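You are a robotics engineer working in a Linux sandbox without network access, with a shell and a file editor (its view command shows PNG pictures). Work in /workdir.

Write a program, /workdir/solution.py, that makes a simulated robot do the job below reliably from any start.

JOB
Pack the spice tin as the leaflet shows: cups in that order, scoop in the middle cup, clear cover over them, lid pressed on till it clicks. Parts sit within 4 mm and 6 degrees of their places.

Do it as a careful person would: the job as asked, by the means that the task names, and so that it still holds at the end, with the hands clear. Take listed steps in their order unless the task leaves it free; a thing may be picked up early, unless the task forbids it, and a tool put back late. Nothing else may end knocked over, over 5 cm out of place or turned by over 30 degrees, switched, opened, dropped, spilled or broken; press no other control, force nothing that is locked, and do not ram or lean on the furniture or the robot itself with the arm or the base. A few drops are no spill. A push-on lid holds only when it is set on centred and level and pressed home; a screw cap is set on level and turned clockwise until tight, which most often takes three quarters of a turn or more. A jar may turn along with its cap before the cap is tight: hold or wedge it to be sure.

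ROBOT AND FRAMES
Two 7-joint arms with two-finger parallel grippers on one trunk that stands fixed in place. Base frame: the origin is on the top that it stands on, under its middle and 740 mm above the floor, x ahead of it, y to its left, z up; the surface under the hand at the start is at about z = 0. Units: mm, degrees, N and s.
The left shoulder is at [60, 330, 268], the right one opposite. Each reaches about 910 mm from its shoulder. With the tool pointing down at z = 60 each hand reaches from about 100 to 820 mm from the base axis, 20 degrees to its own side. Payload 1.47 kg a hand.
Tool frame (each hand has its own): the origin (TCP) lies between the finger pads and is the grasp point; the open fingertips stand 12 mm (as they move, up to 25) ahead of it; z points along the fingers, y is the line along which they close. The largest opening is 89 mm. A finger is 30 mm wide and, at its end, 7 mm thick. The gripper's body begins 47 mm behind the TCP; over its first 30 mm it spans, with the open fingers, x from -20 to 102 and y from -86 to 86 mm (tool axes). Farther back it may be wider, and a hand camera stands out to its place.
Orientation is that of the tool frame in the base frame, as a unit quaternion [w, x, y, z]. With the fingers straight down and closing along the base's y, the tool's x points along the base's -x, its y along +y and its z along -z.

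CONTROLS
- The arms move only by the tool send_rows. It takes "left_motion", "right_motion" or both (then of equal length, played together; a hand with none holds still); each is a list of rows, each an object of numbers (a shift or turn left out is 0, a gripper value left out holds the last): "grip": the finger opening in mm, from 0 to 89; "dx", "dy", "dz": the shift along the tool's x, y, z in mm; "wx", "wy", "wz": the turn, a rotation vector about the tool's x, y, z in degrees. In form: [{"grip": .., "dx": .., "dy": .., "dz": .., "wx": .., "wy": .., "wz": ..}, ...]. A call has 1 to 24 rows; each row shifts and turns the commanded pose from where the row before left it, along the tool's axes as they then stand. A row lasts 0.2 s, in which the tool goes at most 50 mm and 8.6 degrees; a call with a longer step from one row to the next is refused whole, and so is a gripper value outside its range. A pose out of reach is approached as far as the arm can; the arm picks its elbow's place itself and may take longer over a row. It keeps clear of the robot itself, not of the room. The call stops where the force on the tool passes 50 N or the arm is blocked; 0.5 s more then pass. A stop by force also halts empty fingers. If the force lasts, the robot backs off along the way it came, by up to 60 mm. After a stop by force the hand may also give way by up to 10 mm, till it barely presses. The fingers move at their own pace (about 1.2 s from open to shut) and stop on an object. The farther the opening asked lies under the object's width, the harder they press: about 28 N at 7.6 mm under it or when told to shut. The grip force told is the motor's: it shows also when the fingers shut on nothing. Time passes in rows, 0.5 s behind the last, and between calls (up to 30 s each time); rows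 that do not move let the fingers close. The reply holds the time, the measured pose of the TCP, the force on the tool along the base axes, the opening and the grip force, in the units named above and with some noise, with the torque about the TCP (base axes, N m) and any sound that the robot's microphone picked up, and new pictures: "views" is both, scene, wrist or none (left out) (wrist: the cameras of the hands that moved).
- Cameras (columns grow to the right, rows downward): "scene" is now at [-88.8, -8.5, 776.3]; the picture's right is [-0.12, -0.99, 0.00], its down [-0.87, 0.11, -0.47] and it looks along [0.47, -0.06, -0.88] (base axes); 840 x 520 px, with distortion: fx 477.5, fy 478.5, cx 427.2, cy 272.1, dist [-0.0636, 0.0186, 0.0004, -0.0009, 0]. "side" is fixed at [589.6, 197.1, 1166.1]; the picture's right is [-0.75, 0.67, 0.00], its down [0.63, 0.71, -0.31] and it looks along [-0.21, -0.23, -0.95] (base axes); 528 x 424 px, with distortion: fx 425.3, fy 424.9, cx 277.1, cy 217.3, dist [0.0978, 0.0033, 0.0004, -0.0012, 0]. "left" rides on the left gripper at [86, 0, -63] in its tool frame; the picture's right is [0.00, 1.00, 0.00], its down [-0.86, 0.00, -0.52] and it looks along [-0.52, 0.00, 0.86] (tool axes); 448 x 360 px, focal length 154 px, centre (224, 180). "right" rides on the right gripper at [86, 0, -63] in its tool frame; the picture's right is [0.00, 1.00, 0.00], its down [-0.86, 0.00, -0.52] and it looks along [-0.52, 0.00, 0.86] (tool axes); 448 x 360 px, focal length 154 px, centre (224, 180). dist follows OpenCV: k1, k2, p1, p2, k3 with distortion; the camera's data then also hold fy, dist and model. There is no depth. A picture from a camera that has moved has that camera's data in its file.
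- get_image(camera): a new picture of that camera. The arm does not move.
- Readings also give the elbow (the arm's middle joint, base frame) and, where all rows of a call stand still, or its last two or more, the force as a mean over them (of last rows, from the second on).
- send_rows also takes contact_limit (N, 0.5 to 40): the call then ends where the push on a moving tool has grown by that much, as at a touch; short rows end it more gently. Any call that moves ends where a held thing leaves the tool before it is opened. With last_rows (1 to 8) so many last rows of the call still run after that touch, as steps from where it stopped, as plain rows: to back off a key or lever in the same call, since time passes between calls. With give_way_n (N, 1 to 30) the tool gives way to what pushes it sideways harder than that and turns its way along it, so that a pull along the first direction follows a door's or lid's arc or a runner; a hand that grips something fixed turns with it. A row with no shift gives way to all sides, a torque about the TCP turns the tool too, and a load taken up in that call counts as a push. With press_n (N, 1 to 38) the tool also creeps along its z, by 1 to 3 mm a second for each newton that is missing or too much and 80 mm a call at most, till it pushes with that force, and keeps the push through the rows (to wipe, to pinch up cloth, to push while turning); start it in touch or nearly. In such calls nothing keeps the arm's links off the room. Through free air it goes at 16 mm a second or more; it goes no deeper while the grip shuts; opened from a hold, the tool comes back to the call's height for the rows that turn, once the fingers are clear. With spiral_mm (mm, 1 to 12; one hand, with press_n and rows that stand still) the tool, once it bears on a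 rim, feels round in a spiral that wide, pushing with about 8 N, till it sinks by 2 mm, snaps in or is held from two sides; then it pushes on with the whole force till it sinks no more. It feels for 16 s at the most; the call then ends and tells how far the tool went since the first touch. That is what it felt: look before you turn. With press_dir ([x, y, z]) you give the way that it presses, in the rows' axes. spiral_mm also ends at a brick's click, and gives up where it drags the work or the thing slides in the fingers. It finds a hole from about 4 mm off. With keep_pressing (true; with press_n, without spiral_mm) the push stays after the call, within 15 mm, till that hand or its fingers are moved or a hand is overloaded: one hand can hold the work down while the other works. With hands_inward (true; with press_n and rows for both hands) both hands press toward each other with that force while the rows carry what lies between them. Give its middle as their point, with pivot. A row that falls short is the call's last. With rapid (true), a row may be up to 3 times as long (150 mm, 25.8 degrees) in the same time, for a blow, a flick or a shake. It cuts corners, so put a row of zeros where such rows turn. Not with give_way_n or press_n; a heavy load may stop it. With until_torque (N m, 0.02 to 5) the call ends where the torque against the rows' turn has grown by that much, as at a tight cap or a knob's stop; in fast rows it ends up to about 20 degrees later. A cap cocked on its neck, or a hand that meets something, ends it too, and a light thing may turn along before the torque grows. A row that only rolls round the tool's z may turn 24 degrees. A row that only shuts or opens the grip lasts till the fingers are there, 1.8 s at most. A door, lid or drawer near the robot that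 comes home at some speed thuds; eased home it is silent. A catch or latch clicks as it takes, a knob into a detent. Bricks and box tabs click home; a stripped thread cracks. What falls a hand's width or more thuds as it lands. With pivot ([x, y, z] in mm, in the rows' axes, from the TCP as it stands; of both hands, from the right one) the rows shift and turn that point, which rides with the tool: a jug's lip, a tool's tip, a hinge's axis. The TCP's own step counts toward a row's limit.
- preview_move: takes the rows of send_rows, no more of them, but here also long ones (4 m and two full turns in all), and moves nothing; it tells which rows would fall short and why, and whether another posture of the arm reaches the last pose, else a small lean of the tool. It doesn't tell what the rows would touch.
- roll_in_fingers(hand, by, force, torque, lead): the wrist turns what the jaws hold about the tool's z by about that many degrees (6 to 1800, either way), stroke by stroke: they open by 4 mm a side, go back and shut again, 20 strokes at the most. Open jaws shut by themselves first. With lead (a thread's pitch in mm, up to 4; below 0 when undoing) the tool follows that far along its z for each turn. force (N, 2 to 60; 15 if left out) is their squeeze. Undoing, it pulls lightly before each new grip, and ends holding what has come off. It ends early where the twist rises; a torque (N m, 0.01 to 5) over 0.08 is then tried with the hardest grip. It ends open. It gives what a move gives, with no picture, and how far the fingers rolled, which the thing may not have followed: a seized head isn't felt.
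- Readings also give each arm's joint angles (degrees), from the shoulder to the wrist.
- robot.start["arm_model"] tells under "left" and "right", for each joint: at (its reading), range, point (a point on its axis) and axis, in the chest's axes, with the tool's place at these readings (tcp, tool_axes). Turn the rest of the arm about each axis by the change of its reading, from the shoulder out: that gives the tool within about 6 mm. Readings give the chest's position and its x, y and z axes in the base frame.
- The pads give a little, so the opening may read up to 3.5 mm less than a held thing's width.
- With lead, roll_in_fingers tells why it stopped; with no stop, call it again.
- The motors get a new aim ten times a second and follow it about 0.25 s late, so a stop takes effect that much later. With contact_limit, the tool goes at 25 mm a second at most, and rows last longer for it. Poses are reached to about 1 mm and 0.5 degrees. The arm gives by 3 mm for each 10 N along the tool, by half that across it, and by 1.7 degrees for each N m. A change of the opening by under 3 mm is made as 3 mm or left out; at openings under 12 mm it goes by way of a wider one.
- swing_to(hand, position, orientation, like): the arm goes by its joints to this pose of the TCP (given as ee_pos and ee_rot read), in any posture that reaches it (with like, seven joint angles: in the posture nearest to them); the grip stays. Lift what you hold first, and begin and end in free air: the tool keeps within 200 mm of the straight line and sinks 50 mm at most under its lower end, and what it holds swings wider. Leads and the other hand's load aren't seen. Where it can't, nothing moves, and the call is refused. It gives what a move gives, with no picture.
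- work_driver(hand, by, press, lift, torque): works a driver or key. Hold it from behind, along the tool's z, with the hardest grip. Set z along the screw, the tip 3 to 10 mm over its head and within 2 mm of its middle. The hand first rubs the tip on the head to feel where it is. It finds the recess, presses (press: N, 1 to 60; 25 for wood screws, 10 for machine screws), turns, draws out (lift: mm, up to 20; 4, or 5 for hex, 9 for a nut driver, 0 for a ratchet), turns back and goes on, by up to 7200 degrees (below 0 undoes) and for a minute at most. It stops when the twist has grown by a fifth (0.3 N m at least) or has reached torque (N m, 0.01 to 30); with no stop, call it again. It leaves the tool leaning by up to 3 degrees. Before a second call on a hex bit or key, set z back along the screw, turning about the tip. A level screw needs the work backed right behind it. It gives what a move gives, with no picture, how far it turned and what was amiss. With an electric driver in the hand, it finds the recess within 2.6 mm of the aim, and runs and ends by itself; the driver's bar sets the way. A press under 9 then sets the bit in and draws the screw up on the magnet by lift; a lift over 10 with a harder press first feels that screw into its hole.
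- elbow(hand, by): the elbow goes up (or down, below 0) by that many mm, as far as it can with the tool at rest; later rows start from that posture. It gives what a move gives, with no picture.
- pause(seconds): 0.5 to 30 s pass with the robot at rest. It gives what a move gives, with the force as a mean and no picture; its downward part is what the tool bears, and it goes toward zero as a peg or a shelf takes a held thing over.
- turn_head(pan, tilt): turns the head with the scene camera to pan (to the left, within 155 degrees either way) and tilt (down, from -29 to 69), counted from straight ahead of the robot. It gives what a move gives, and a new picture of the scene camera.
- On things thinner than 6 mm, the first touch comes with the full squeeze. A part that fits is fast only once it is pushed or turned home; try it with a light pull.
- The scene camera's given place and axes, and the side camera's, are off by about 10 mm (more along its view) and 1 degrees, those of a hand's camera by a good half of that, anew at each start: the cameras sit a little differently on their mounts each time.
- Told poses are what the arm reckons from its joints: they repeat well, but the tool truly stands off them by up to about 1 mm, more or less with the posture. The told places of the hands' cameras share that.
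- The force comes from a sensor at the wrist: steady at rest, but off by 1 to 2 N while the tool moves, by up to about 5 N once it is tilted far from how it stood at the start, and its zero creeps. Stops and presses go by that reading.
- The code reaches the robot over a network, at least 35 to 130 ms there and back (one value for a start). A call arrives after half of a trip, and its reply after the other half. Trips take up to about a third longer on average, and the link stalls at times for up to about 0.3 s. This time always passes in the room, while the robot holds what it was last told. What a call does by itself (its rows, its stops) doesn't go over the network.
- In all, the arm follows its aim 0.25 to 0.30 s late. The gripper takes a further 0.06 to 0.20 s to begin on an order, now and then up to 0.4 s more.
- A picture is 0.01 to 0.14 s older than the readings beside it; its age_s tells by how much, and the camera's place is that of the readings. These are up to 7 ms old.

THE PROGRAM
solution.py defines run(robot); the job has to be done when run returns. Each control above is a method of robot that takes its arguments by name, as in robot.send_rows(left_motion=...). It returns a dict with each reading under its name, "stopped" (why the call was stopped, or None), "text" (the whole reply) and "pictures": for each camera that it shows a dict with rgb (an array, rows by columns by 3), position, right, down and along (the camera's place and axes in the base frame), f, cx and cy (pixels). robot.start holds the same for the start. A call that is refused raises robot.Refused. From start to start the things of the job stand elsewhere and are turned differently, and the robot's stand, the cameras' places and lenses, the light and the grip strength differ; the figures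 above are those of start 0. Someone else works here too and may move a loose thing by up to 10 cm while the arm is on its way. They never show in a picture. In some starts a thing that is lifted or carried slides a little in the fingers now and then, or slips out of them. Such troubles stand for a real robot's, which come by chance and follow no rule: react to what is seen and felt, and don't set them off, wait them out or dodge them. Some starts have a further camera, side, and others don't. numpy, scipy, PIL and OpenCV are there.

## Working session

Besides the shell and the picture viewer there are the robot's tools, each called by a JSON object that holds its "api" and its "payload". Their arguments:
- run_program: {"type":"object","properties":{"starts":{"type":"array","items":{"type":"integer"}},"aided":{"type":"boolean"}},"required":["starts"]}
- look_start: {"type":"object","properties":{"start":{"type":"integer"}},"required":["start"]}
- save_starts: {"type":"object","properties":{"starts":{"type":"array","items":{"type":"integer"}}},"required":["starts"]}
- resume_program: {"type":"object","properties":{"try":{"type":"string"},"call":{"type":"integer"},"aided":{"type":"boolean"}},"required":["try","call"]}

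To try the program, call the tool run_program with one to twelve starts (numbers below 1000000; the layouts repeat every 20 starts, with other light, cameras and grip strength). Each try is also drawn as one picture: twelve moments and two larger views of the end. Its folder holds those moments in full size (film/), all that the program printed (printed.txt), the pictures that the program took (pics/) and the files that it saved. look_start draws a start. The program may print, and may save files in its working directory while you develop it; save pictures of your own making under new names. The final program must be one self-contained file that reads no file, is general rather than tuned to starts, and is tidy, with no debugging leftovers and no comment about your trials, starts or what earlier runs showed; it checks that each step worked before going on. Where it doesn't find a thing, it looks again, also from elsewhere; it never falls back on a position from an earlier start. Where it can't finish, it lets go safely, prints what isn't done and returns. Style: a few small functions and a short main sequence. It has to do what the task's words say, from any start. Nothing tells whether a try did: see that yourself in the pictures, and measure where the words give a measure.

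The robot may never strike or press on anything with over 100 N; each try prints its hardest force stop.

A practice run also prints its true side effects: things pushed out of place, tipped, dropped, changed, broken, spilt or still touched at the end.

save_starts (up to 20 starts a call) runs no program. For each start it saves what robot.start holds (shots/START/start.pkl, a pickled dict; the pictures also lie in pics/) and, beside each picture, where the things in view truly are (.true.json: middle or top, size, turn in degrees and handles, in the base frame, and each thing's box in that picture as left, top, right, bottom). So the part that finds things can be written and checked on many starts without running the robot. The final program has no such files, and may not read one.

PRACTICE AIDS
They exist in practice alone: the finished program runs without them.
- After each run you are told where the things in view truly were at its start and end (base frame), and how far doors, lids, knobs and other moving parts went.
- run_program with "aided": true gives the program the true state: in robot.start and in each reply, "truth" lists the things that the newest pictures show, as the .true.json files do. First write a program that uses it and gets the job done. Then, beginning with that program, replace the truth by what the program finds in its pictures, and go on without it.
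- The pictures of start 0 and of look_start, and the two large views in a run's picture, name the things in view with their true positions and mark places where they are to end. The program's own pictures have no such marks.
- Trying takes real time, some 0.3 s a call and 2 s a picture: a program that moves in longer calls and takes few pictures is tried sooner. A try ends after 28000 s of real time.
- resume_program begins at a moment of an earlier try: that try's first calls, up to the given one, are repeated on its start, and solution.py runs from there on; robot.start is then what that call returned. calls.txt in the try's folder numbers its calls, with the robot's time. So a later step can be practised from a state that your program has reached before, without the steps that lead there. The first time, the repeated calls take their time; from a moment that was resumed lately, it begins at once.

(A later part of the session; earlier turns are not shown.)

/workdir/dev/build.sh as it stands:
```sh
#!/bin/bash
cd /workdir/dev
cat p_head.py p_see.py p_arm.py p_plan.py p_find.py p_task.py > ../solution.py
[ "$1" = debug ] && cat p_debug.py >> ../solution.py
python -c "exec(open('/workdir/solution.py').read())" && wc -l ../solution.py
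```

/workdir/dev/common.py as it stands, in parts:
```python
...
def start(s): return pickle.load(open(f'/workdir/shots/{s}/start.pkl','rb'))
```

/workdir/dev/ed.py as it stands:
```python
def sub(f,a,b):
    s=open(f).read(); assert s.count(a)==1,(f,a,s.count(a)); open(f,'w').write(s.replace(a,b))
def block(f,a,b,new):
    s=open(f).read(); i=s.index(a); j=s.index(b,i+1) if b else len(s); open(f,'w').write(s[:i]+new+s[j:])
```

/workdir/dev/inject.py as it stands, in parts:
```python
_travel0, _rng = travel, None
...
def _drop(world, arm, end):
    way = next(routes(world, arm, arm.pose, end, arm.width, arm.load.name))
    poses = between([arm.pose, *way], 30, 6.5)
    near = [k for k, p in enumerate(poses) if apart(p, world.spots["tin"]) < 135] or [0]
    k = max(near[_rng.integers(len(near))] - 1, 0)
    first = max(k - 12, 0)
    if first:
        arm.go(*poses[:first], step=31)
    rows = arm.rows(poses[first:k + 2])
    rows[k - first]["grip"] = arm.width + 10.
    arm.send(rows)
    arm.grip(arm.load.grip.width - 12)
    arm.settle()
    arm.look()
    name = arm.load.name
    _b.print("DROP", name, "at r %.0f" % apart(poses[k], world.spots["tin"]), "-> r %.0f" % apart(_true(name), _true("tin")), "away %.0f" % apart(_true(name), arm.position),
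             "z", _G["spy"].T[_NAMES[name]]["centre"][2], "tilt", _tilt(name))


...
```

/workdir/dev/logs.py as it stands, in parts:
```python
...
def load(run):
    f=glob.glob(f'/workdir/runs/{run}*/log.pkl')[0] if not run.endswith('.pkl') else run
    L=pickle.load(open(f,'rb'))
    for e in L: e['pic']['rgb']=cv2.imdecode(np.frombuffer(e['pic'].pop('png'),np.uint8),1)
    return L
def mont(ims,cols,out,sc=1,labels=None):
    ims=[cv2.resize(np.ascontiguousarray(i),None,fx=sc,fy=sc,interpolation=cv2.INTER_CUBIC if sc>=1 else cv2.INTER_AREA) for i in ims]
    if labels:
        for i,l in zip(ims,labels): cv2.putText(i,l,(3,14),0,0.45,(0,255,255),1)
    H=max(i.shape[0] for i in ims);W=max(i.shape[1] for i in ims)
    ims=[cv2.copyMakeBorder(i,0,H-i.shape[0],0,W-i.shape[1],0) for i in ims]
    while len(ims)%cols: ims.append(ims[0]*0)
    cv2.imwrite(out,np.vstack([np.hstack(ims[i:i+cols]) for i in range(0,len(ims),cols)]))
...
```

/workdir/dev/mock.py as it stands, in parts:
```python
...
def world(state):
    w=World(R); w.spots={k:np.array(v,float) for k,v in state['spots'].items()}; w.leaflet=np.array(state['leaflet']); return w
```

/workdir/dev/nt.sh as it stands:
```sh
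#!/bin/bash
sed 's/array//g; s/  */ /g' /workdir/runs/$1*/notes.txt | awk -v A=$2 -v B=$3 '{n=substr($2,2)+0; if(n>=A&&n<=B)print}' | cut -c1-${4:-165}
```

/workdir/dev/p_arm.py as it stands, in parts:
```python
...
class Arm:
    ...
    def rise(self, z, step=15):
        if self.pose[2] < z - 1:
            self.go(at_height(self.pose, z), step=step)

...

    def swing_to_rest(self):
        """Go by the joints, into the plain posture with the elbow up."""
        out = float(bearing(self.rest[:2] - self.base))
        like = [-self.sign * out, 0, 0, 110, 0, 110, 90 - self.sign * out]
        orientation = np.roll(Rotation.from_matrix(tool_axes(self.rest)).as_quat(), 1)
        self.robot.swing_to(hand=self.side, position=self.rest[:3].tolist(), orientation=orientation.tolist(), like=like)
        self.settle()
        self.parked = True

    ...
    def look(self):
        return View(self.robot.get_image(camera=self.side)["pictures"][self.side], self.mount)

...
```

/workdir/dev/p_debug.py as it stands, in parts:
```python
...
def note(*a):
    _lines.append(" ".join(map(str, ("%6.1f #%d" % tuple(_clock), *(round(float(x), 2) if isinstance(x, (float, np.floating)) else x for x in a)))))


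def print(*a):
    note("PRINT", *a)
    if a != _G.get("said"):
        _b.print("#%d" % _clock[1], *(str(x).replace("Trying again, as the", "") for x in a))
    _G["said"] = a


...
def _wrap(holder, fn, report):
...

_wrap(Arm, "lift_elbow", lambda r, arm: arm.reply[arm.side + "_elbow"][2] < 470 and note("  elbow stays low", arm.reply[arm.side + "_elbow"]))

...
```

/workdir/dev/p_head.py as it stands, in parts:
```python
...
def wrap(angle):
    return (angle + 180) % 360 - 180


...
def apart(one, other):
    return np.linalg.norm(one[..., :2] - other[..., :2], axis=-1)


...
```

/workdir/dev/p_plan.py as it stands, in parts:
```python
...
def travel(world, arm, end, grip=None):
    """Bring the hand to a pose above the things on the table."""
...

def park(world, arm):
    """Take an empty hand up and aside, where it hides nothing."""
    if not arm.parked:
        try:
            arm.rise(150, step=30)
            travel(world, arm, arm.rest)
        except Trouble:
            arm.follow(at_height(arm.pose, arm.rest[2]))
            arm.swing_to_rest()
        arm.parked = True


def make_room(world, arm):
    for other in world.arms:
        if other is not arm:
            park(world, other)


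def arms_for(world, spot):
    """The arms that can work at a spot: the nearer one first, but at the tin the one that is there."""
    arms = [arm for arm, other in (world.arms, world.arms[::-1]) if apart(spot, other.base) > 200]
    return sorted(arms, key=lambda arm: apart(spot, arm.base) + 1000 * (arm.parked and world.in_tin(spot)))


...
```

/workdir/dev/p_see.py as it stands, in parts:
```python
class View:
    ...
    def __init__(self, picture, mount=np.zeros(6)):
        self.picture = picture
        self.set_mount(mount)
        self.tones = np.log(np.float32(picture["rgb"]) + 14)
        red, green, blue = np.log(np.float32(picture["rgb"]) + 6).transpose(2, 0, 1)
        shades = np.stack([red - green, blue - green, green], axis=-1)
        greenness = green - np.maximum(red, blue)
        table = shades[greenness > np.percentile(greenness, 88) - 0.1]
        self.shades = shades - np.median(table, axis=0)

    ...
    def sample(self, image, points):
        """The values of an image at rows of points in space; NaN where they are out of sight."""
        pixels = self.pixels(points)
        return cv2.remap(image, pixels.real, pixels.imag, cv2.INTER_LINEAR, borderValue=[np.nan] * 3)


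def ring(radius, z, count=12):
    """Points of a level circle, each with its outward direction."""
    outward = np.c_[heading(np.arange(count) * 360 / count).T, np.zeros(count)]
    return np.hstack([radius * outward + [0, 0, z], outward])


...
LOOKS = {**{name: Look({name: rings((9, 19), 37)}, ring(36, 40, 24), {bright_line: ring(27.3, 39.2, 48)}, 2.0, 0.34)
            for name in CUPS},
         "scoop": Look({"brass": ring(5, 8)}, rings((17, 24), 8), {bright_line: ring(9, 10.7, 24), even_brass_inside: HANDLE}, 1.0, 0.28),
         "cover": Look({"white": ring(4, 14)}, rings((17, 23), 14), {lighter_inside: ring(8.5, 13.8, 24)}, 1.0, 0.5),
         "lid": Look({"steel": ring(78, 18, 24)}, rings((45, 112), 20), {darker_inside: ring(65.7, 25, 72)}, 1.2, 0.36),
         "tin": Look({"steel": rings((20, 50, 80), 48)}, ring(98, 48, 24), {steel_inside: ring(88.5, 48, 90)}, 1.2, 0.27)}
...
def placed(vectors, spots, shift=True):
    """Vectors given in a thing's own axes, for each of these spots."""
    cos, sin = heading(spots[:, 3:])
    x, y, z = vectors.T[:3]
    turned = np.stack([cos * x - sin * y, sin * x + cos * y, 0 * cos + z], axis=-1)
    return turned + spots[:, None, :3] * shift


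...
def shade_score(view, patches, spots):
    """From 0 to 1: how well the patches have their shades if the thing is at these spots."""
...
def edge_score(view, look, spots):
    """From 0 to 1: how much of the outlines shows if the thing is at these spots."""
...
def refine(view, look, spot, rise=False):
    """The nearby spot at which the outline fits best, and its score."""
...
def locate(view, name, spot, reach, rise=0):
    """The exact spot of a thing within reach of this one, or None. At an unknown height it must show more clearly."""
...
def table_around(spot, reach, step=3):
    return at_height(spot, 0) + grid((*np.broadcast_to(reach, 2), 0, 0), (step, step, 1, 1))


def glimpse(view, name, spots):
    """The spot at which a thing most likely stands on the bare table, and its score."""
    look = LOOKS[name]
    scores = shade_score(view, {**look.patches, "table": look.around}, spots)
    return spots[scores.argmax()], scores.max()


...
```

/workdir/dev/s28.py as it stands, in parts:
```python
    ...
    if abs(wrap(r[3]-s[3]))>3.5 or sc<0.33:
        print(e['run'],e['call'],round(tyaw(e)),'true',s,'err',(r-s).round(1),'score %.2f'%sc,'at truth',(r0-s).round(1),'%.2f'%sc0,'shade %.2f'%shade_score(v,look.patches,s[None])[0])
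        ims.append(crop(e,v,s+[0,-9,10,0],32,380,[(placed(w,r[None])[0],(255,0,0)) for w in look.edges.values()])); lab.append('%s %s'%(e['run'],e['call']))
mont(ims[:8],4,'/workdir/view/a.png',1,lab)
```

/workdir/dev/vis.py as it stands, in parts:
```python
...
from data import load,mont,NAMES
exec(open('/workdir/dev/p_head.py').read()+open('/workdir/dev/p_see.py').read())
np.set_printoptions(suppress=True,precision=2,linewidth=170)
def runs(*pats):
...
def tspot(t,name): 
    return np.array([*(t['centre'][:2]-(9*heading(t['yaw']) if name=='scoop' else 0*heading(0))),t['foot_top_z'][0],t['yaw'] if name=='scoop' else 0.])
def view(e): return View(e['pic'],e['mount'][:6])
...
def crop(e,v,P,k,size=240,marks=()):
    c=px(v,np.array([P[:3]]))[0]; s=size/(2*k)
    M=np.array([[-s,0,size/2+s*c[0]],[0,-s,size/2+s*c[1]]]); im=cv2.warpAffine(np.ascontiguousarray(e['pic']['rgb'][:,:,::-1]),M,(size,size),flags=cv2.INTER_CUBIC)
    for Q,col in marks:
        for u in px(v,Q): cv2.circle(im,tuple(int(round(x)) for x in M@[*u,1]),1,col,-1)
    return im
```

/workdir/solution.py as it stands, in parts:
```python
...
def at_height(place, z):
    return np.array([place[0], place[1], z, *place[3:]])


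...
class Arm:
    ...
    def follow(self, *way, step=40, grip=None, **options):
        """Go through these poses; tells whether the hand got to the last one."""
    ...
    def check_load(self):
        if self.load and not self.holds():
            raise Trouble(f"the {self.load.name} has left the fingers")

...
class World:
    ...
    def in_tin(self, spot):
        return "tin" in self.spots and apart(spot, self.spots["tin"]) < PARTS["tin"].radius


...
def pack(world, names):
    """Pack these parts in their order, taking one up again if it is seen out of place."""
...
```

```bash
cd /workdir; dev/nt.sh 048_start82 225 280 230 | cut -c1-200; cd dev; cat > s30.py <<'E'
from vis import *
ims=[];lab=[]
for b,L in runs('048_start86'):
    for e in L:
        if e['call'] in (265,267,269,279,289,293,308,331):
            v=view(e); s=tspot(e['T']['scoop'],'scoop'); look=LOOKS['scoop']
            g,gs=glimpse(v,'scoop',table_around(s,110)); r0,sc0=refine(v,look,s)
            r=locate(v,'scoop',g,10)
            print(e['call'],'glimpse',(g-s)[:2].round(),round(gs,2),'at truth',(r0-s).round(1),round(sc0,2),'shade',shade_score(v,look.patches,s[None]).round(2),shade_score(v,{'table':look.around},s[None]).round(2),None if r is None else edge_score(v,look,r[None]))
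            ims.append(crop(e,v,s+[0,9,5,0],40,380,[(placed(w,s[None])[0],(255,0,0)) for w in look.edges.values()])); lab.append('%s'%e['call'])
mont(ims[:8],4,'/workdir/view/a.png',1,lab)
E
python s30.py
```

```text
 272.6 #225 tin tin (([-0.4, 1.7, 0. , 0. ]), ([ 0.2, -0.1, 0. , 0. ])) 0
 272.6 #225 sight urad True [312.3 252.3 4. 0. ] err [-0.7 1.3 0. 0. ] tilt 0 off place [1.4 0.8 0. 0. ]
 275.0 #227 follow left [307.8 60.1 137.3 -60.3 0. ] miss [-1.2 -0. -1.4] 88.1
 275.0 #228 sight mustard True [308.4 60. 0. 0. ] err [0.4 2. 0. 0. ] tilt 0
 275.0 #229 PLAN mustard left 55.5 [ 308.4 60. 53.7 -120. 0. ] [ 368.4 251.5 111.7 -120. 0. ] packs
 278.4 #231 follow left [ 308.4 60. 113.7 -120. 0. ] miss [0.4 0.1 0. ] 70.7
 278.4 #232 sight mustard True [308.2 59.9 0. 0. ] err [0.2 1.9 0. 0. ] tilt 0
 280.0 #233 follow left [ 308.2 59.9 78.7 -120. 0. ] miss [-0.1 -0.1 -0.1] 70.7
 280.0 #234 sight mustard True [308.3 60.1 0. 0. ] err [0.3 2.1 0. 0. ] tilt 0
 281.4 #235 follow left [ 308.3 60.1 78.7 -120. 0. ] miss [-0.2 -0.1 -0.2] 70.7
 283.5 #236 follow left [ 308.3 60.1 53.7 -120. 0. ] miss [ 0.7 0.4 -0.3] 70.7
 284.9 #237 grip 43.5 55.5
 286.6 #238 follow left [ 308.3 60.1 111.7 -120. 0. ] miss [-0.4 0.3 0.6] 55.5
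 290.0 #240 follow left [ 368.4 251.5 111.7 -120. 0. ] miss [-0.2 -0.3 -0.2] 55.5
 290.0 #241 tin tin (([-0.2, 2.3, 0. , 0. ]), ([0.1, 0.6, 0. , 0. ])) 0
 290.0 #241 held mustard (([-0.5, 2.3, -0.1, 0. ]), ([-0.5, 0.5, 0. , 0. ])) 0
 291.1 #242 follow left [ 369.2 251.9 111.7 -120. 0. ] miss [-0.1 0.5 -0.2] 55.5
 291.1 #243 tin tin (([-0.5, 2. , 0. , 0. ]), ([-0.2, -0.2, 0. , 0. ])) 0
 291.1 #243 held mustard (([-0.6, 2.3, -0.1, 0. ]), ([-0.6, 0.3, 0. , 0. ])) 0
 295.9 #244 follow left [ 369.1 251.9 67.6 -120. 0. ] miss [-0.2 -0.3 1.3] 55.1
 295.9 #244 lower mustard 14 15.31 [-0.3, 0.3, -0.5] [-0.05, -0.03, 0.01]
 297.0 #245 grip 62.1 62.2
 299.9 #247 follow left [ 368.9 251.6 110. -120.4 -0.5] miss [ 0.3 -0.7 0.3] 62.2
 301.3 #249 follow left [ 368.3 251.8 137.3 -120.4 0. ] miss [-0.2 -0.1 -0.1] 88.1
 301.3 #250 tin tin (([-0.4, 2.1, 0. , 0. ]), ([0.1, 0.1, 0. , 0. ])) 0
 301.3 #250 sight mustard True [367.7 251. 4. 0. ] err [-0.3 2. 0. 0. ] tilt 0 off place [-0.7 -0.9 0. 0. ]
 304.8 #252 follow left [149.4 514.5 137.3 -45.4 0. ] miss [-0.5 -0.4 -0.5] 88.1
 305.8 #253 elbow stays low [-228.9, 397.1, 240.0]
 305.8 #254 sight chilli True [142.4 497.6 0. 0. ] err [0.4 0.6 0. 0. ] tilt 0
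 305.8 #255 preview: left hand would fall short: row 3, 4 (row 3: the arm would meet the robot's body; short by 40.0 mm and 0.0 degrees; another posture of the arm reaches
 305.8 #256 preview: left hand would fall short: row 3, 4 (row 3: the arm would meet the robot's body; short by 40.0 mm and 0.0 degrees; another posture of the arm reaches
 305.8 #257 PLAN chilli left 55.5 [143.4 497.6 54.5 0. 18. ] [201. 509.7 112.5 -15. 18. ] ASIDE
 308.9 #259 follow left [143.4 497.6 114.5 0. 18. ] miss [0.1 0.2 0.4] 71.0
 310.1 #260 elbow stays low [-186.9, 393.9, 421.9]
 310.1 #261 sight chilli True [141.8 498. 0. 0. ] err [-0.2 1. 0. 0. ] tilt 0
 311.5 #262 follow left [142.8 498. 79.5 0. 18. ] miss [ 0. -0.4 0.2] 71.0
 311.5 #263 sight chilli True [141.5 497.6 0. 0. ] err [-0.5 0.6 0. 0. ] tilt 0
 312.7 #264 follow left [142.5 497.6 79.5 0. 18. ] miss [ 0.4 -0. 0. ] 71.0
 315.2 #265 follow left [142.5 497.6 54.5 0. 18. ] miss [-0.5 0.2 -0.6] 71.0
 316.7 #266 grip 43.5 55.1
 318.3 #267 follow left [142.5 497.6 112.5 0. 18. ] miss [0.6 0.1 0.1] 55.1
 320.1 #269 follow left [201. 509.7 112.5 -15. 18. ] miss [-0.4 0.3 -0.3] 55.1
 329.6 #273 follow left [201. 509.7 49.1 -15. 18. ] FAILED miss [0.8 0.1 5.3] 55.1
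 329.6 #273 lower chilli -5 0.3 [0.2, 0.8, 0.3] [-0.08, -0.01, 0.05]
 330.9 #274 grip 62.1 62.2
 334.0 #276 follow left [201.8 509.8 110. -15.1 18. ] miss [-1. 0. -0.1] 62.2
 335.8 #278 follow left [201.3 509.7 137.3 -15.1 0. ] miss [-0. -0.4 -0.1] 88.1
 336.9 #279 elbow stays low [-208.9, 395.1, 376.8]
 336.9 #280 sight chilli True [202. 510.4 0. -15.1] err [0. 0.4 0. 0. ] tilt 0
265 glimpse [3. 3.] 0.34 at truth [ 0.3 -0.4  0.   1.5] 0.65 shade [0.4] [0.79] [0.65]
267 glimpse [ 9. 15.] 0.31 at truth [ 0.6 -0.3  0.   1.8] 0.65 shade [0.29] [0.8] None
269 glimpse [0. 0.] 0.3 at truth [ 0.3 -0.6  0.   1.3] 0.63 shade [0.38] [0.78] [0.63]
279 glimpse [ 6. 12.] 0.3 at truth [ 0.1 -0.4  0.   0.5] 0.71 shade [0.27] [0.78] None
289 glimpse [ 6. 12.] 0.28 at truth [ 0.3 -0.4  0.   0.5] 0.71 shade [0.18] [0.74] [0.32]
293 glimpse [ 9. 15.] 0.27 at truth [ 0.1 -0.6  0.   0.5] 0.71 shade [0.26] [0.64] [0.33]
308 glimpse [ 9. 15.] 0.3 at truth [ 0.5 -0.2  0.   1.5] 0.66 shade [0.31] [0.73] None
331 glimpse [ 3. 12.] 0.23 at truth [ 0.4 -0.3  0.   2.5] 0.5 shade [0.11] [0.84] [0.49]
```

View /workdir/view/a.png

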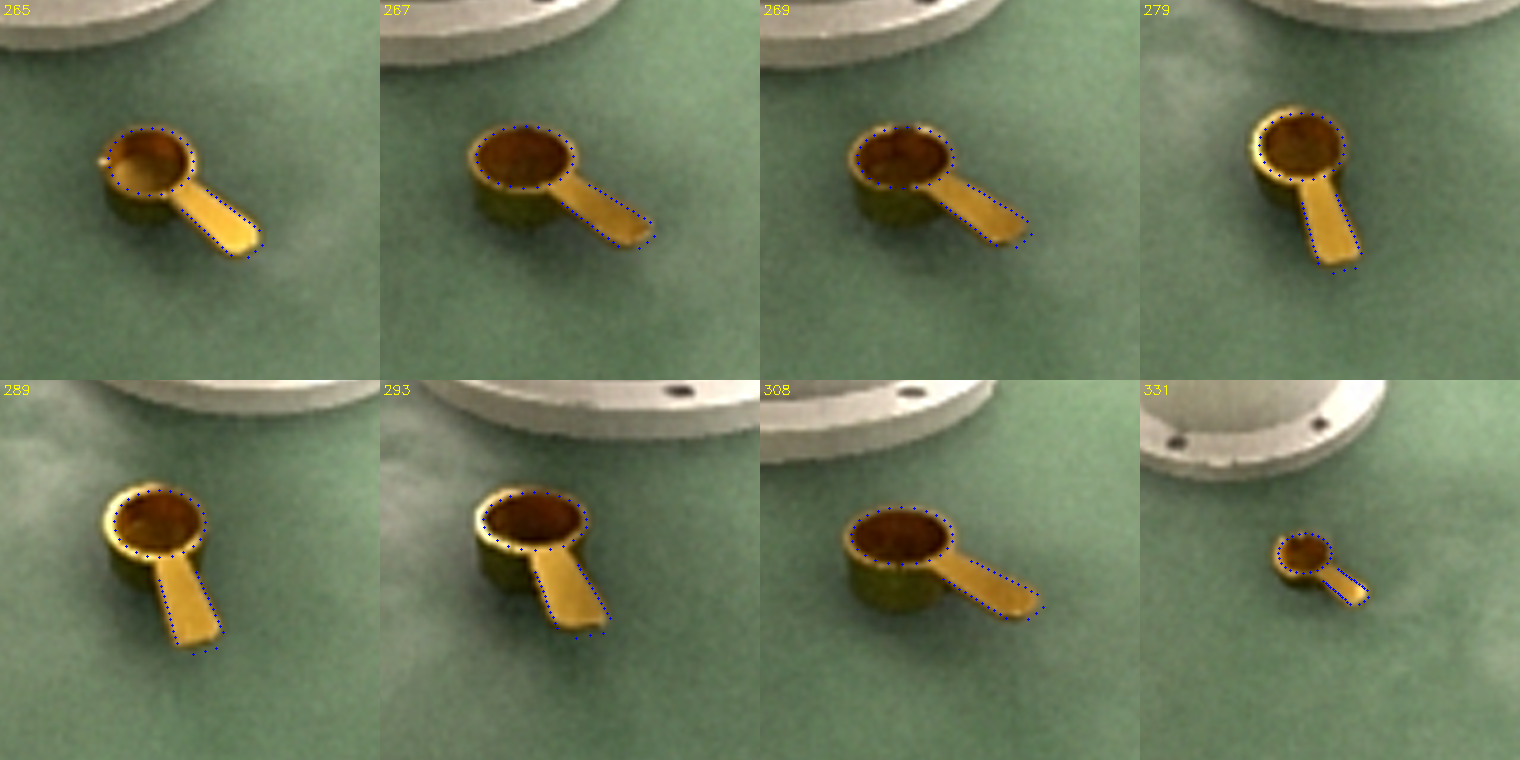

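```bash
cd /workdir/dev; cat > s31.py <<'E'
from vis import *
import pickle
st=pickle.load(open('/workdir/shots/0/start.pkl','rb'))
print({k:v for k,v in st['arm_model']['left'].items() if k in('range','at','axis')})
print({k:v for k,v in st['arm_model']['right'].items() if k in('range','at','axis')})
for b,L in runs('048_start82'):
    for e in L:
        if e['cam']=='left' and e['call']<340 and not e['tag'].startswith(('aim','align')):
            s=e['state']; print(e['call'],e['tag'],np.round(s['left_ee_pos']),np.round(s['left_joint angles']),np.round(s['left_elbow']))
E
python s31.py; grep -c "elbow stays low" ../runs/0{29,30,33,48}*/notes.txt | grep -v ":0"; cat > s32.py <<'E'
from vis import *
import pickle
D=[]
for b,L in runs('029*','030*','033*','048*'):
    for e in L:
        if 'brass spice scoop' in e['truth'] and e['T']['scoop']['tilt']<5 and (e['tag'] in('find scoop','aim scoop') or e['tag'].startswith(('search','start'))) and e['T']['scoop']['foot_top_z'][0]<35:
            D.append(e)
pickle.dump(D,open('/tmp/allsc.pkl','wb')); print(len(D))
E
python s32.py
```

```text
{'at': [35.34, -10.55, 3.93, 117.89, 0.84, 72.47, -141.09], 'range': [[-175.0, 175.0], [-116.0, 118.0], [-175.0, 175.0], [-3.0, 181.0], [-175.0, 175.0], [-95.0, 178.0], [-175.0, 175.0]], 'axis': [[0.0, 0.0, -1.0], [0.5784, 0.8158, 0.0], [0.1493, -0.1059, -0.9831], [0.6319, 0.7749, 0.0125], [-0.742, 0.6003, 0.2985], [0.6286, 0.7777, -0.0014], [-0.0013, 0.0028, 1.0]]}
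{'at': [-56.53, -36.55, 39.28, 134.72, 22.84, 76.22, 151.03], 'range': [[-175.0, 175.0], [-116.0, 118.0], [-175.0, 175.0], [-3.0, 181.0], [-175.0, 175.0], [-95.0, 178.0], [-175.0, 175.0]], 'axis': [[0.0, 0.0, 1.0], [0.8342, 0.5515, 0.0], [-0.3284, 0.4968, 0.8034], [0.3652, 0.8512, -0.377], [0.85, -0.47, -0.2378], [0.4839, 0.8751, -0.0001], [0.0003, -0.0003, -1.0]]}
0 start [400. 490. 279.] [-57. -22.  27. 128.  10.  72. 145.] [ 42. 259. 557.]
12 calibrate [309. 230. 251.] [ 11. -43.   8. 149.   6.  74. -72.] [-99. 352. 519.]
15 calibrate [302. 233. 140.] [ 15. -37.   8. 164.   6.  53. -82.] [-72. 358. 533.]
18 calibrate [350. 207. 175.] [  2. -29.  20. 151.  12.  57. -31.] [-38. 315. 549.]
21 calibrate [315. 242. 139.] [ -6. -38.  26. 163.  20.  54.   8.] [-80. 292. 528.]
24 calibrate [313. 165. 116.] [-13. -32.  48. 158.  31.  50.  59.] [-54. 264. 535.]
50 search lid [250. 619. 381.] [-43. -26. -10. 116.  -4.  89.  38.] [ -4. 282. 555.]
54 search lid [300. 559. 293.] [-42. -29.  -1. 133.  -1.  76.  47.] [-11. 268. 550.]
57 search lid [331. 300. 292.] [-28. -46.  24. 141.  17.  83.  77.] [-88. 228. 505.]
60 search lid [280.  60. 292.] [-14. -43.  47. 129.  30.  84.  82.] [-100.  252.  506.]
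63 find lentil [501. 501. 137.] [-41.   8.  21. 124.  -4.  49.  42.] [138. 374. 552.]
87 find lentil [370. 152. 138.] [ -5. -17.  35. 147.  13.  48. 110.] [ 19. 296. 561.]
90 find fennel [388. 429. 138.] [-23. -17.   6. 151.   3.  46.  71.] [ 28. 310. 563.]
109 start [280. 324. 203.] [ -8. -54.   8. 162.   7.  72.  55.] [-145.  292.  481.]
113 start [264. 342. 169.] [-13. -58.  10. 169.   9.  69. 122.] [-152.  271.  468.]
116 start [299. 341. 170.] [  7. -47. -10. 164.  -8.  63.  48.] [-115.  362.  506.]
119 start [299. 307. 170.] [ 32. -50. -25. 163. -21.  66. -22.] [-93. 452. 492.]
123 start [262. 306. 170.] [  13.  -58.   -6.  169.   -6.   69. -124.] [-154.  387.  467.]
126 find fennel [281. 325. 137.] [   8.  -49.   -7.  171.   -6.   58. -115.] [-124.  361.  500.]
149 find fennel [312. 152. 138.] [-16. -38.  51. 154.  35.  57.  68.] [-75. 248. 520.]
152 find cumin [497. 154. 137.] [-41.  16.  66. 124. -19.  51.  96.] [168. 362. 543.]
174 find cumin [282. 201. 138.] [-103.   53.  133.  163.  -40.   65.   63.] [ 49. 544. 474.]
178 find urad [262. 368. 137.] [-169.   58.  156.  172.  -22.   65.    8.] [-154.  393.  465.]
200 find urad [280. 380. 138.] [-172.   51.  157.  170.  -20.   60.    3.] [-131.  378.  491.]
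225 find urad [311. 252. 138.] [-114.   53.  131.  162.  -41.   65.   -9.] [ 10. 540. 473.]
228 find mustard [307.  60. 136.] [-81.  19. 129. 146. -20.  48.   3.] [111. 387. 556.]
250 find mustard [368. 252. 137.] [-108.   39.  123.  152.  -39.   58.  -75.] [ 52. 499. 513.]
254 find chilli [149. 514. 137.] [-175.  101.  123.  166.  -60.  108.  -53.] [-229.  397.  240.]
280 find chilli [202. 509. 137.] [-175.   74.  126.  165.  -52.   83.  -22.] [-209.  395.  377.]
311 start [201. 511. 203.] [-175.   72.  138.  158.  -40.   89.  -26.] [-203.  387.  396.]
315 start [204. 486. 170.] [-174.   75.  135.  164.  -43.   87.  -89.] [-209.  393.  379.]
319 start [226. 514. 170.] [-172.   67.  131.  159.  -45.   81.   -0.] [-188.  407.  414.]
323 start [198. 536. 170.] [-174.   73.  128.  158.  -49.   87.   86.] [-204.  401.  387.]
332 find chilli [201. 510. 138.] [-175.   74.  126.  165.  -52.   84.   90.] [-209.  398.  376.]
../runs/029_start45/notes.txt:1
../runs/029_start47/notes.txt:1
../runs/029_start56/notes.txt:1
../runs/029_start62/notes.txt:2
../runs/030_start64/notes.txt:2
../runs/030_start67/notes.txt:1
../runs/033_start70/notes.txt:2
../runs/033_start75/notes.txt:4
../runs/033_start79/notes.txt:10
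../runs/048_start82/notes.txt:34
../runs/048_start84/notes.txt:4
1192
```

```bash
cd /workdir/dev; cat > s33.py <<'E'
from vis import *
import pickle
D=pickle.load(open('/tmp/allsc.pkl','rb'))
np.set_printoptions(precision=2)
R={}
for e in D:
    if e['cam'] not in('left','right') or not e['tag'].startswith(('find','aim')): continue
    v=view(e); s=tspot(e['T']['scoop'],'scoop')
    if np.linalg.norm(v.position-s[:3])>300: continue
    for nm,P in (('bowl',ring(5,8)),('rim',ring(8.8,10.5)),('handle',np.array([(x,0,9.7) for x in range(12,27,2)]))):
        x=v.sample(v.shades,placed(P,s[None]))[0]
        if not np.isnan(x).any(): R.setdefault((nm,s[2]>10),[]).append(x.mean(0))
for k,x in R.items():
    x=np.array(x); print(k,len(x)); print(np.percentile(x,[0,5,25,50,75,95,100],axis=0).T)
E
python s33.py
```

```text
('bowl', np.False_) 133
[[ 0.42  0.5   0.56  0.59  0.65  0.76  0.84]
 [-1.69 -1.57 -1.28 -1.17 -1.05 -0.83 -0.65]
 [-1.44 -1.09 -0.6  -0.46 -0.28  0.02  0.15]]
('rim', np.False_) 133
[[ 0.26  0.34  0.42  0.45  0.47  0.53  0.59]
 [-1.19 -0.92 -0.73 -0.57 -0.5  -0.32 -0.15]
 [-0.75 -0.54 -0.31 -0.09  0.09  0.37  0.4 ]]
('handle', np.False_) 133
[[ 0.21  0.26  0.43  0.48  0.5   0.55  0.57]
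 [-1.03 -0.97 -0.84 -0.73 -0.64 -0.25  0.21]
 [-0.31 -0.19 -0.07  0.18  0.48  0.73  1.01]]
('bowl', np.True_) 39
[[ 0.53  0.54  0.57  0.58  0.6   0.63  0.64]
 [-1.36 -1.29 -1.22 -1.15 -1.11 -1.05 -0.97]
 [-0.59 -0.58 -0.54 -0.5  -0.45 -0.38 -0.35]]
('rim', np.True_) 39
[[ 0.51  0.51  0.54  0.57  0.59  0.65  0.7 ]
 [-1.44 -1.25 -1.05 -0.96 -0.84 -0.77 -0.71]
 [-0.68 -0.5  -0.36 -0.26 -0.16 -0.09 -0.06]]
('handle', np.True_) 39
[[ 0.47  0.47  0.51  0.52  0.53  0.55  0.55]
 [-1.01 -0.96 -0.91 -0.88 -0.85 -0.81 -0.74]
 [-0.24 -0.21 -0.14 -0.1  -0.02  0.11  0.22]]
```

```bash
cd /workdir/dev; cat > s34.py <<'E'
from vis import *
import pickle
D=pickle.load(open('/tmp/allsc.pkl','rb'))
D=[e for e in D if e['cam'] in('left','right','scene') and e['T']['scoop']['foot_top_z'][0]<3]
for clip in (-9,-1.15):
    near=[];far=[]
    for k,e in enumerate(D):
        s=tspot(e['T']['scoop'],'scoop'); close=e['tag'].startswith(('find','aim'))
        if not close and k%4: continue
        v=view(e); v.shades=np.maximum(v.shades,clip)
        g,gs=glimpse(v,'scoop',table_around(s+[1,1,0,0],110))
        if close:
            r=locate(v,'scoop',g,10)
            near.append([apart(g,s),gs,99 if r is None else apart(r,s),99 if r is None else abs(wrap(r[3]-s[3]))])
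            if near[-1][2]>3: print('  ',e['run'],e['call'],np.round(near[-1],2))
        else: far.append([apart(g,s),gs])
    near=np.array(near);far=np.array(far)
    print(clip,len(near),np.percentile(near,[0,5,50,95,100],axis=0).T,len(far),(far[:,0]<25).mean(),np.percentile(far[far[:,0]<25,1],[5,50,95]),sep='\n')
E
python s34.py
```

```text
   048_start86 267 [18.87  0.3  99.   99.  ]
   048_start86 275 [2.24 0.28 3.02 9.4 ]
   048_start86 279 [17.46  0.3  99.   99.  ]
   048_start86 289 [ 18.87   0.27  17.99 179.06]
   048_start86 293 [ 17.46   0.27  17.89 169.3 ]
   048_start86 308 [18.87  0.29 99.   99.  ]
   048_start86 312 [ 18.87   0.28  18.42 172.7 ]
-9
133
[[  1.41   1.41   2.24   9.47  18.87]
 [  0.22   0.27   0.54   0.7    0.75]
 [  0.12   0.31   1.06   2.79  99.  ]
 [  0.     0.     0.7    5.8  179.06]]
228
0.8026315789473685
[0.1  0.32 0.76]
-1.15
133
[[1.41 1.41 2.24 5.39 5.39]
 [0.29 0.45 0.68 0.77 0.78]
 [0.12 0.31 1.01 2.21 2.64]
 [0.   0.   0.7  2.1  3.4 ]]
228
0.8026315789473685
[0.1  0.41 0.79]
```

```bash
cd /workdir/dev; python - <<'E'
from ed import *
sub('p_see.py','self.shades = shades - np.median(table, axis=0)','self.shades = np.maximum(shades - np.median(table, axis=0), -1.15)')
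block('p_plan.py','def park(','def make_room','''def park(world, arm):
    """Take an empty hand up and aside, where it hides nothing."""
    if not arm.parked:
        with suppress(Trouble):
            arm.rise(150, step=30)
            travel(world, arm, arm.rest)
        arm.rise(arm.rest[2], step=40)
        arm.swing_to_rest()


''')
block('p_plan.py','def make_room(','def arms_for','''def make_room(world, arm):
    """Park the other arm, and this one too if its shoulder has to be unwound."""
    for one in world.arms:
        if one is not arm or one.wound_up():
            park(world, one)


''')
sub('p_arm.py','''    def swing_to_rest(self):''','''    def wound_up(self):
        """A far reach may roll the upper arm half round, after which the shoulder runs out of turn."""
        return abs(self.reply[self.side + "_joint angles"][2]) > 90

    def swing_to_rest(self):''')
sub('p_debug.py','''_wrap(Arm, "lift_elbow"''','''_wrap(Arm, "swing_to_rest", lambda r, arm: note("  swung", arm.side, arm.reply[arm.side + "_joint angles"]))
_wrap(Arm, "lift_elbow"''')
E
grep -n "make_room" p_*.py
cat > s35.py <<'E'
from vis import *
for b,L in runs('029*','048*'):
    print(b,' '.join('%s%d'%(e['cam'][0],e['state'][e['cam']+'_joint angles'][2]) for e in L if e['tag'].startswith('find') and e['cam']!='scene' and abs(e['state'][e['cam']+'_joint angles'][2])>75)[:150])
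E
python s35.py
```

```text
p_find.py:11:            make_room(world, arm)
p_find.py:80:    make_room(world, arm)
p_plan.py:88:def make_room(world, arm):
p_plan.py:172:        make_room(world, move.arm)
029_start43 
029_start45 
029_start47 
029_start48 
029_start49 
029_start55 
029_start56 l-106
029_start57 
029_start58 r80
029_start60 r-78
029_start61 
029_start62 
048_start72 
048_start81 
048_start82 l132 l156 l157 l130 l128 l123 l123 l125 l125 l125 l125 l125 l125 l125 l125 l125
048_start83 
048_start84 l94 l122 l123 l148 l123 l149 l161 l153 l153 r77 l130 l109 l131 l140
048_start85 
048_start86 
048_start87 
048_start88 
048_start89 
048_start90 
048_start91 
```

```bash
cd /workdir/dev; python - <<'E'
from ed import *
sub('p_plan.py','''        arm.rise(arm.rest[2], step=40)
''','''        arm.follow(at_height(arm.pose, arm.rest[2]))
''')
E
cat > x_late.py <<'E'


DROPPED, MOST, CHANCE = ("scoop", "cover", "lid"), 99, 1
_COUNT = {"scoop": 4, "cover": 3, "lid": 3}


def travel(world, arm, end, grip=None):
    global _rng
    if _rng is None:
        _rng = np.random.default_rng(int(abs(world.robot.start["left_ee_pos"][0]) * 1000 + abs(world.robot.start["right_ee_pos"][1]) * 10))
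    if arm.load and _COUNT.get(arm.load.name) and world.in_tin(end):
        _COUNT[arm.load.name] -= 1
        _drop(world, arm, end)
        arm.check_load()
    return _travel0(world, arm, end, grip)


def resumed(world):
    for names in (["scoop"], ["cover", "lid"]):
        try:
            pack(world, names)
        except Trouble as trouble:
            print("Giving up", trouble)
            world.packed.add(names[0])
E
sed -i 's/near = \[k for k, p in enumerate(poses) if apart(p, world.spots\["tin"\]) < 135\] or \[0\]/near = [k for k, p in enumerate(poses) if apart(p, world.spots["tin"]) < NEAR] or [0]/' inject.py; echo -e "\n\nNEAR = 135" >> inject.py; echo -e "\n\nNEAR = 999" >> x_late.py
./build.sh debug; cat x_res.py inject.py x_late.py >> ../solution.py
```

```text
1227 ../solution.py
```

{"api": "resume_program", "payload": {"try": "033_start69", "call": 448, "aided": true}}

```text
start 69: the program ran to its end; ended at 980 s after 414 calls; force stops 0; side effects: none; picture: runs/049_start69/film.png
truly, at the start (base frame, mm): round spice tin middle [340.0, 50.0, 24.0], turned -90.0 degrees; turmeric cup middle [426.0, 199.0, 20.0], turned -13.0 degrees; chilli powder cup middle [197.0, 453.0, 20.0], turned -116.0 degrees; mustard seed cup middle [425.0, -161.0, 20.0], turned -137.0 degrees; urad dal cup middle [103.0, 76.0, 20.0], turned -132.0 degrees; cumin seed cup middle [189.0, -30.0, 20.0], turned -137.0 degrees; fennel seed cup middle [287.0, -124.0, 20.0], turned 17.0 degrees; red lentil cup middle [234.0, 193.0, 20.0], turned 153.0 degrees; brass spice scoop middle [414.0, -81.0, 6.0], turned 126.0 degrees; clear inner cover middle [461.0, 408.0, 8.0], turned -151.0 degrees; spice tin lid middle [400.0, -348.0,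 24.0], turned -80.0 degrees; leaflet middle [639.0, 52.0, 133.0], turned -89.0 degrees
truly, at the end (base frame, mm): round spice tin middle [340.0, 50.0, 24.0], turned -90.0 degrees; turmeric cup middle [340.0, 50.0, 24.0], turned 23.0 degrees; chilli powder cup middle [398.0, 50.0, 24.0], turned 170.0 degrees; mustard seed cup middle [368.0, 102.0, 24.0], turned -138.0 degrees; urad dal cup middle [311.0, 99.0, 24.0], turned 171.0 degrees; cumin seed cup middle [282.0, 49.0, 24.0], turned -138.0 degrees; fennel seed cup middle [312.0, 0.0, 24.0], turned 16.0 degrees; red lentil cup middle [369.0, 0.0, 24.0], turned -162.0 degrees; brass spice scoop middle [348.0, 4.0, 39.0], turned 177.0 degrees; clear inner cover middle [385.0, 178.0, 38.0], turned -153.0 degrees; spice tin lid middle [400.0, -348.0, 24.0], turned -80.0 degrees
DROP scoop at r 102 -> r 168 away 82 z 6.0 tilt 0
#17  scoop has left the fingers.
DROP scoop at r 84 -> r 121 away 67 z 6.0 tilt 180
DROP scoop at r 51 -> r 49 away 18 z 39.0 tilt 11
#88 Trying again, as no hand gets a grip on it.
#121 Giving up the scoop does not get to its place
DROP cover at r 324 -> r 325 away 27 z 8.0 tilt 0
#145  cover has left the fingers.
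DROP cover at r 118 -> r 136 away 47 z 38.0 tilt 21
#193  fingers have missed the cover.
#410  cover is nowhere to be seen.
#413 Giving up the cover does not get to its place
#414 BAD len 0.3, fen 0.8, cum 1.1, ura 0.8, mus 2.3, chi 0.5, tur 0.0, sco 46.7 -93deg, cov 135.7 z-57, lid 402.5 z-40 turn 0
END t 980 cpu 19.5
```

{"api": "resume_program", "payload": {"try": "033_start75", "call": 432, "aided": true}}

```text
start 75: the program ran to its end; ended at 1787 s after 1096 calls; force stops 0; side effects: none; picture: runs/050_start75/film.png
truly, at the start (base frame, mm): round spice tin middle [243.0, 149.0, 24.0], turned 6.0 degrees; turmeric cup middle [473.0, -67.0, 20.0], turned -3.0 degrees; chilli powder cup middle [332.0, 302.0, 20.0], turned -2.0 degrees; mustard seed cup middle [191.0, -20.0, 20.0], turned -8.0 degrees; urad dal cup middle [409.0, 177.0, 20.0], turned 11.0 degrees; cumin seed cup middle [369.0, -61.0, 20.0], turned 87.0 degrees; fennel seed cup middle [448.0, 65.0, 20.0], turned -133.0 degrees; red lentil cup middle [165.0, 397.0, 20.0], turned 65.0 degrees; brass spice scoop middle [250.0, -190.0, 6.0], turned 19.0 degrees; clear inner cover middle [485.0, 630.0, 8.0], turned -30.0 degrees; spice tin lid middle [422.0, -222.0, 24.0], turned -79.0 degrees; leaflet middle [638.0, 189.0, 133.0], turned -86.0 degrees
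truly, at the end (base frame, mm): round spice tin middle [243.0, 149.0, 24.0], turned 6.0 degrees; turmeric cup middle [243.0, 151.0, 24.0], turned 10.0 degrees; chilli powder cup middle [301.0, 149.0, 24.0], turned -60.0 degrees; mustard seed cup middle [273.0, 199.0, 24.0], turned -9.0 degrees; urad dal cup middle [215.0, 201.0, 24.0], turned 12.0 degrees; cumin seed cup middle [185.0, 149.0, 24.0], turned -173.0 degrees; fennel seed cup middle [216.0, 99.0, 24.0], turned -133.0 degrees; red lentil cup middle [272.0, 99.0, 24.0], turned 64.0 degrees; brass spice scoop middle [187.0, 64.0, 6.0], turned 112.0 degrees; clear inner cover middle [313.0, 281.0, 35.0], turned -28.0 degrees; spice tin lid middle [422.0, -222.0, 24.0], turned -79.0 degrees; leaflet middle [638.0, 189.0, 133.0], turned -86.0 degrees
DROP scoop at r 150 -> r 107 away 66 z 6.0 tilt 180
#17  scoop has left the fingers.
#110  scoop is nowhere to be seen.
#849 Giving up the scoop does not get to its place
DROP cover at r 209 -> r 220 away 39 z 8.0 tilt 0
#871  cover has left the fingers.
DROP cover at r 138 -> r 170 away 59 z 32.0 tilt 17
DROP cover at r 146 -> r 150 away 33 z 35.0 tilt 19
#934  cover does not go in.
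#962  fingers have missed the cover.
#1024  cover is no longer there.
#1059  fingers have missed the cover.
#1095 Giving up the cover does not get to its place
#1096 BAD len 0.3, fen 1.8, cum 0.5, ura 2.3, mus 1.3, chi 0.5, tur 2.0, sco 101.8 z-30 -158deg, cov 149.4 z-46, lid 411.9 z-40 turn 0
END t 1787 cpu 90.4
```

```bash
cd /workdir; dev/nt.sh 049_start69 165 215; cd dev; python logs.py 050 1 4 find | tail -1; python logs.py 050 | tr ')' '\n' | grep -E "cover|start" | tail -60 | tr '\n' ' ' | cut -c1-1500
```

```text
 704.0 #165 PRINT Trying again, as the cover has left the fingers.
 706.3 #167 grip 14.3 14.4
 707.9 #168 follow left [369.5 133.6 120. 75.2 -0.1] miss [0.6 0. 0.1] 14.4
 709.2 #170 follow left [369.3 133.3 137.3 75.2 0. ] miss [-0.2 0.1 0.4] 81.5
 709.2 #171 tin tin None 0
 709.2 #171 tin tin None 0
 710.5 #172 follow left [369.3 133.3 150. 75.2 0. ] miss [-0.4 0.5 0. ] 88.5
 714.2 #174 follow left [250. 620. 380. 90. 0.] miss [ 0.2 -1.9 1.6] 88.1
 717.0 #176 follow left [250. 620. 380. 90. 0.] miss [0.1 0.1 0.7] 88.1
 719.4 #178 swung left [-55.1, -24.4, -1.2, 115.6, -0.6, 88.8, 34.0]
 719.4 #179 SEARCH {'cover': 34}
 723.3 #181 follow left [414. 196. 137.3 90.1 0. ] miss [ 0.3 -1. 0.7] 88.1
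 723.3 #182 FALLEN cover True [388.6 189.4 46.6 0. ] [385. 178. -13. 0.] 21
 723.3 #182 sight cover True [388.6 189.4 46.6 0. ] err [ 3.6 11.4 59.6 0. ] tilt 21
 723.3 #183 PLAN cover left 17.2 [388.6 189.4 78.1 75. 0. ] [340.9 49.6 89.5 75. 0. ] packs
 725.4 #185 follow left [388.6 189.4 138.1 75. 0. ] miss [-0.4 0.9 0.3] 33.9
 725.4 #186 sight cover True [388.7 188.9 46.6 0. ] err [ 3.7 10.9 59.6 0. ] tilt 21
 726.7 #187 follow left [388.7 188.9 103.1 75. 0. ] miss [ 0.1 -0.3 -0.1] 33.9
 726.7 #188 sight cover True [389.8 191.2 46.6 0. ] err [ 4.8 13.2 59.6 0. ] tilt 21
 727.9 #189 follow left [389.8 191.2 103.1 75. 0. ] miss [ 0.1 0. -0.1] 33.9
 727.9 #190 sight cover True [389.9 191.3 46.6 0. ] err [ 4.9 13.3 59.6 0. ] tilt 21
 729.0 #191 follow left [389.9 191.3 103.1 75. 0. ] miss [-0. -0.2 -0.1] 33.9
 731.0 #192 follow left [389.9 191.3 78.1 75. 0. ] miss [ 0.3 -0.1 -0. ] 33.9
 732.4 #193 grip 5.2 4.3
 732.4 #193 PRINT Trying again, as the fingers have missed the cover.
 734.4 #195 grip 14.3 14.4
 736.2 #196 follow left [390.1 191.2 120. 75.5 0.1] miss [0.4 0.1 0.4] 14.4
 738.3 #198 follow left [389.9 191.3 137.3 45.5 0. ] miss [ 0.3 -0.3 0.4] 87.8
 738.3 #199 sight cover True [393.1 186.7 46.6 0. ] err [ 8.1 8.7 59.6 0. ] tilt 21
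 738.3 #200 PLAN cover left 17.2 [393.1 186.7 78.1 45. 0. ] [340.9 49.6 89.5 45. 0. ] packs
 739.8 #202 follow left [393.1 186.7 138.1 45. 0. ] miss [-0.1 0.4 -0.3] 33.5
 739.8 #203 sight cover True [393.3 185.9 46.6 0. ] err [ 8.3 7.9 59.6 0. ] tilt 21
 741.1 #204 follow left [393.3 185.9 103.1 45. 0. ] miss [-0. -0.4 -0. ] 33.5
 741.1 #205 sight cover True [395.5 187.1 46.6 0. ] err [10.5 9.1 59.6 0. ] tilt 21
 742.2 #206 follow left [395.5 187.1 103.1 45. 0. ] miss [-0.1 -0.2 0.3] 33.5
 742.2 #207 sight cover True [395.5 187.7 46.6 0. ] err [10.5 9.7 59.6 0. ] tilt 21
 743.4 #208 follow left [395.5 187.7 103.1 45. 0. ] miss [-0.4 0.5 0.3] 33.5
 745.4 #209 follow left [395.5 187.7 78.1 45. 0. ] miss [-0.2 -0.2 -1. ] 33.5
 746.8 #210 grip 5.2 4.7
 746.8 #210 PRINT Trying again, as the fingers have missed the cover.
 748.8 #212 grip 14.7 14.8
 750.6 #213 follow left [395.3 187.6 120. 45. -0.1] miss [0.5 0.5 0.5] 14.8
 752.7 #215 follow left [395.5 187.7 137.3 15. 0. ] miss [-0.3 -0.6 0.1] 88.1
, (17, 'start', 'r' , (857, 'find cover', 'l' , (861, 'aim cover', 'l' , (863, 'aim cover', 'l' , (871, 'start', 'l' , (877, 'find cover', 'l' , (881, 'aim cover', 'l' , (883, 'aim cover', 'l' , (891, 'start', 'l' , (897, 'find cover', 'l' , (901, 'aim cover', 'l' , (903, 'aim cover', 'l' , (911, 'start', 'l' , (917, 'find cover', 'l' , (921, 'aim cover', 'l' , (923, 'aim cover', 'l' , (946, 'start', 'l' , (951, 'find cover', 'l' , (955, 'aim cover', 'l' , (957, 'aim cover', 'l' , (959, 'aim cover', 'l' , (968, 'find cover', 'l' , (972, 'aim cover', 'l' , (974, 'aim cover', 'l' , (976, 'aim cover', 'l' , (985, 'find cover', 'l' , (989, 'aim cover', 'l' , (991, 'aim cover', 'l' , (1008, 'find cover', 'r' , (1022, 'aim cover', 'r' , (1024, 'aim cover', 'r' , (1040, 'find cover', 'r'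 , (1054, 'aim cover', 'r' , (1056, 'aim cover', 'r' , (1073, 'find cover', 'l' , (1085, 'aim cover', 'r' , (1087, 'aim cover', 'r' , (1089, 'aim cover', 'r' , (1096, 'start', 's' 
```

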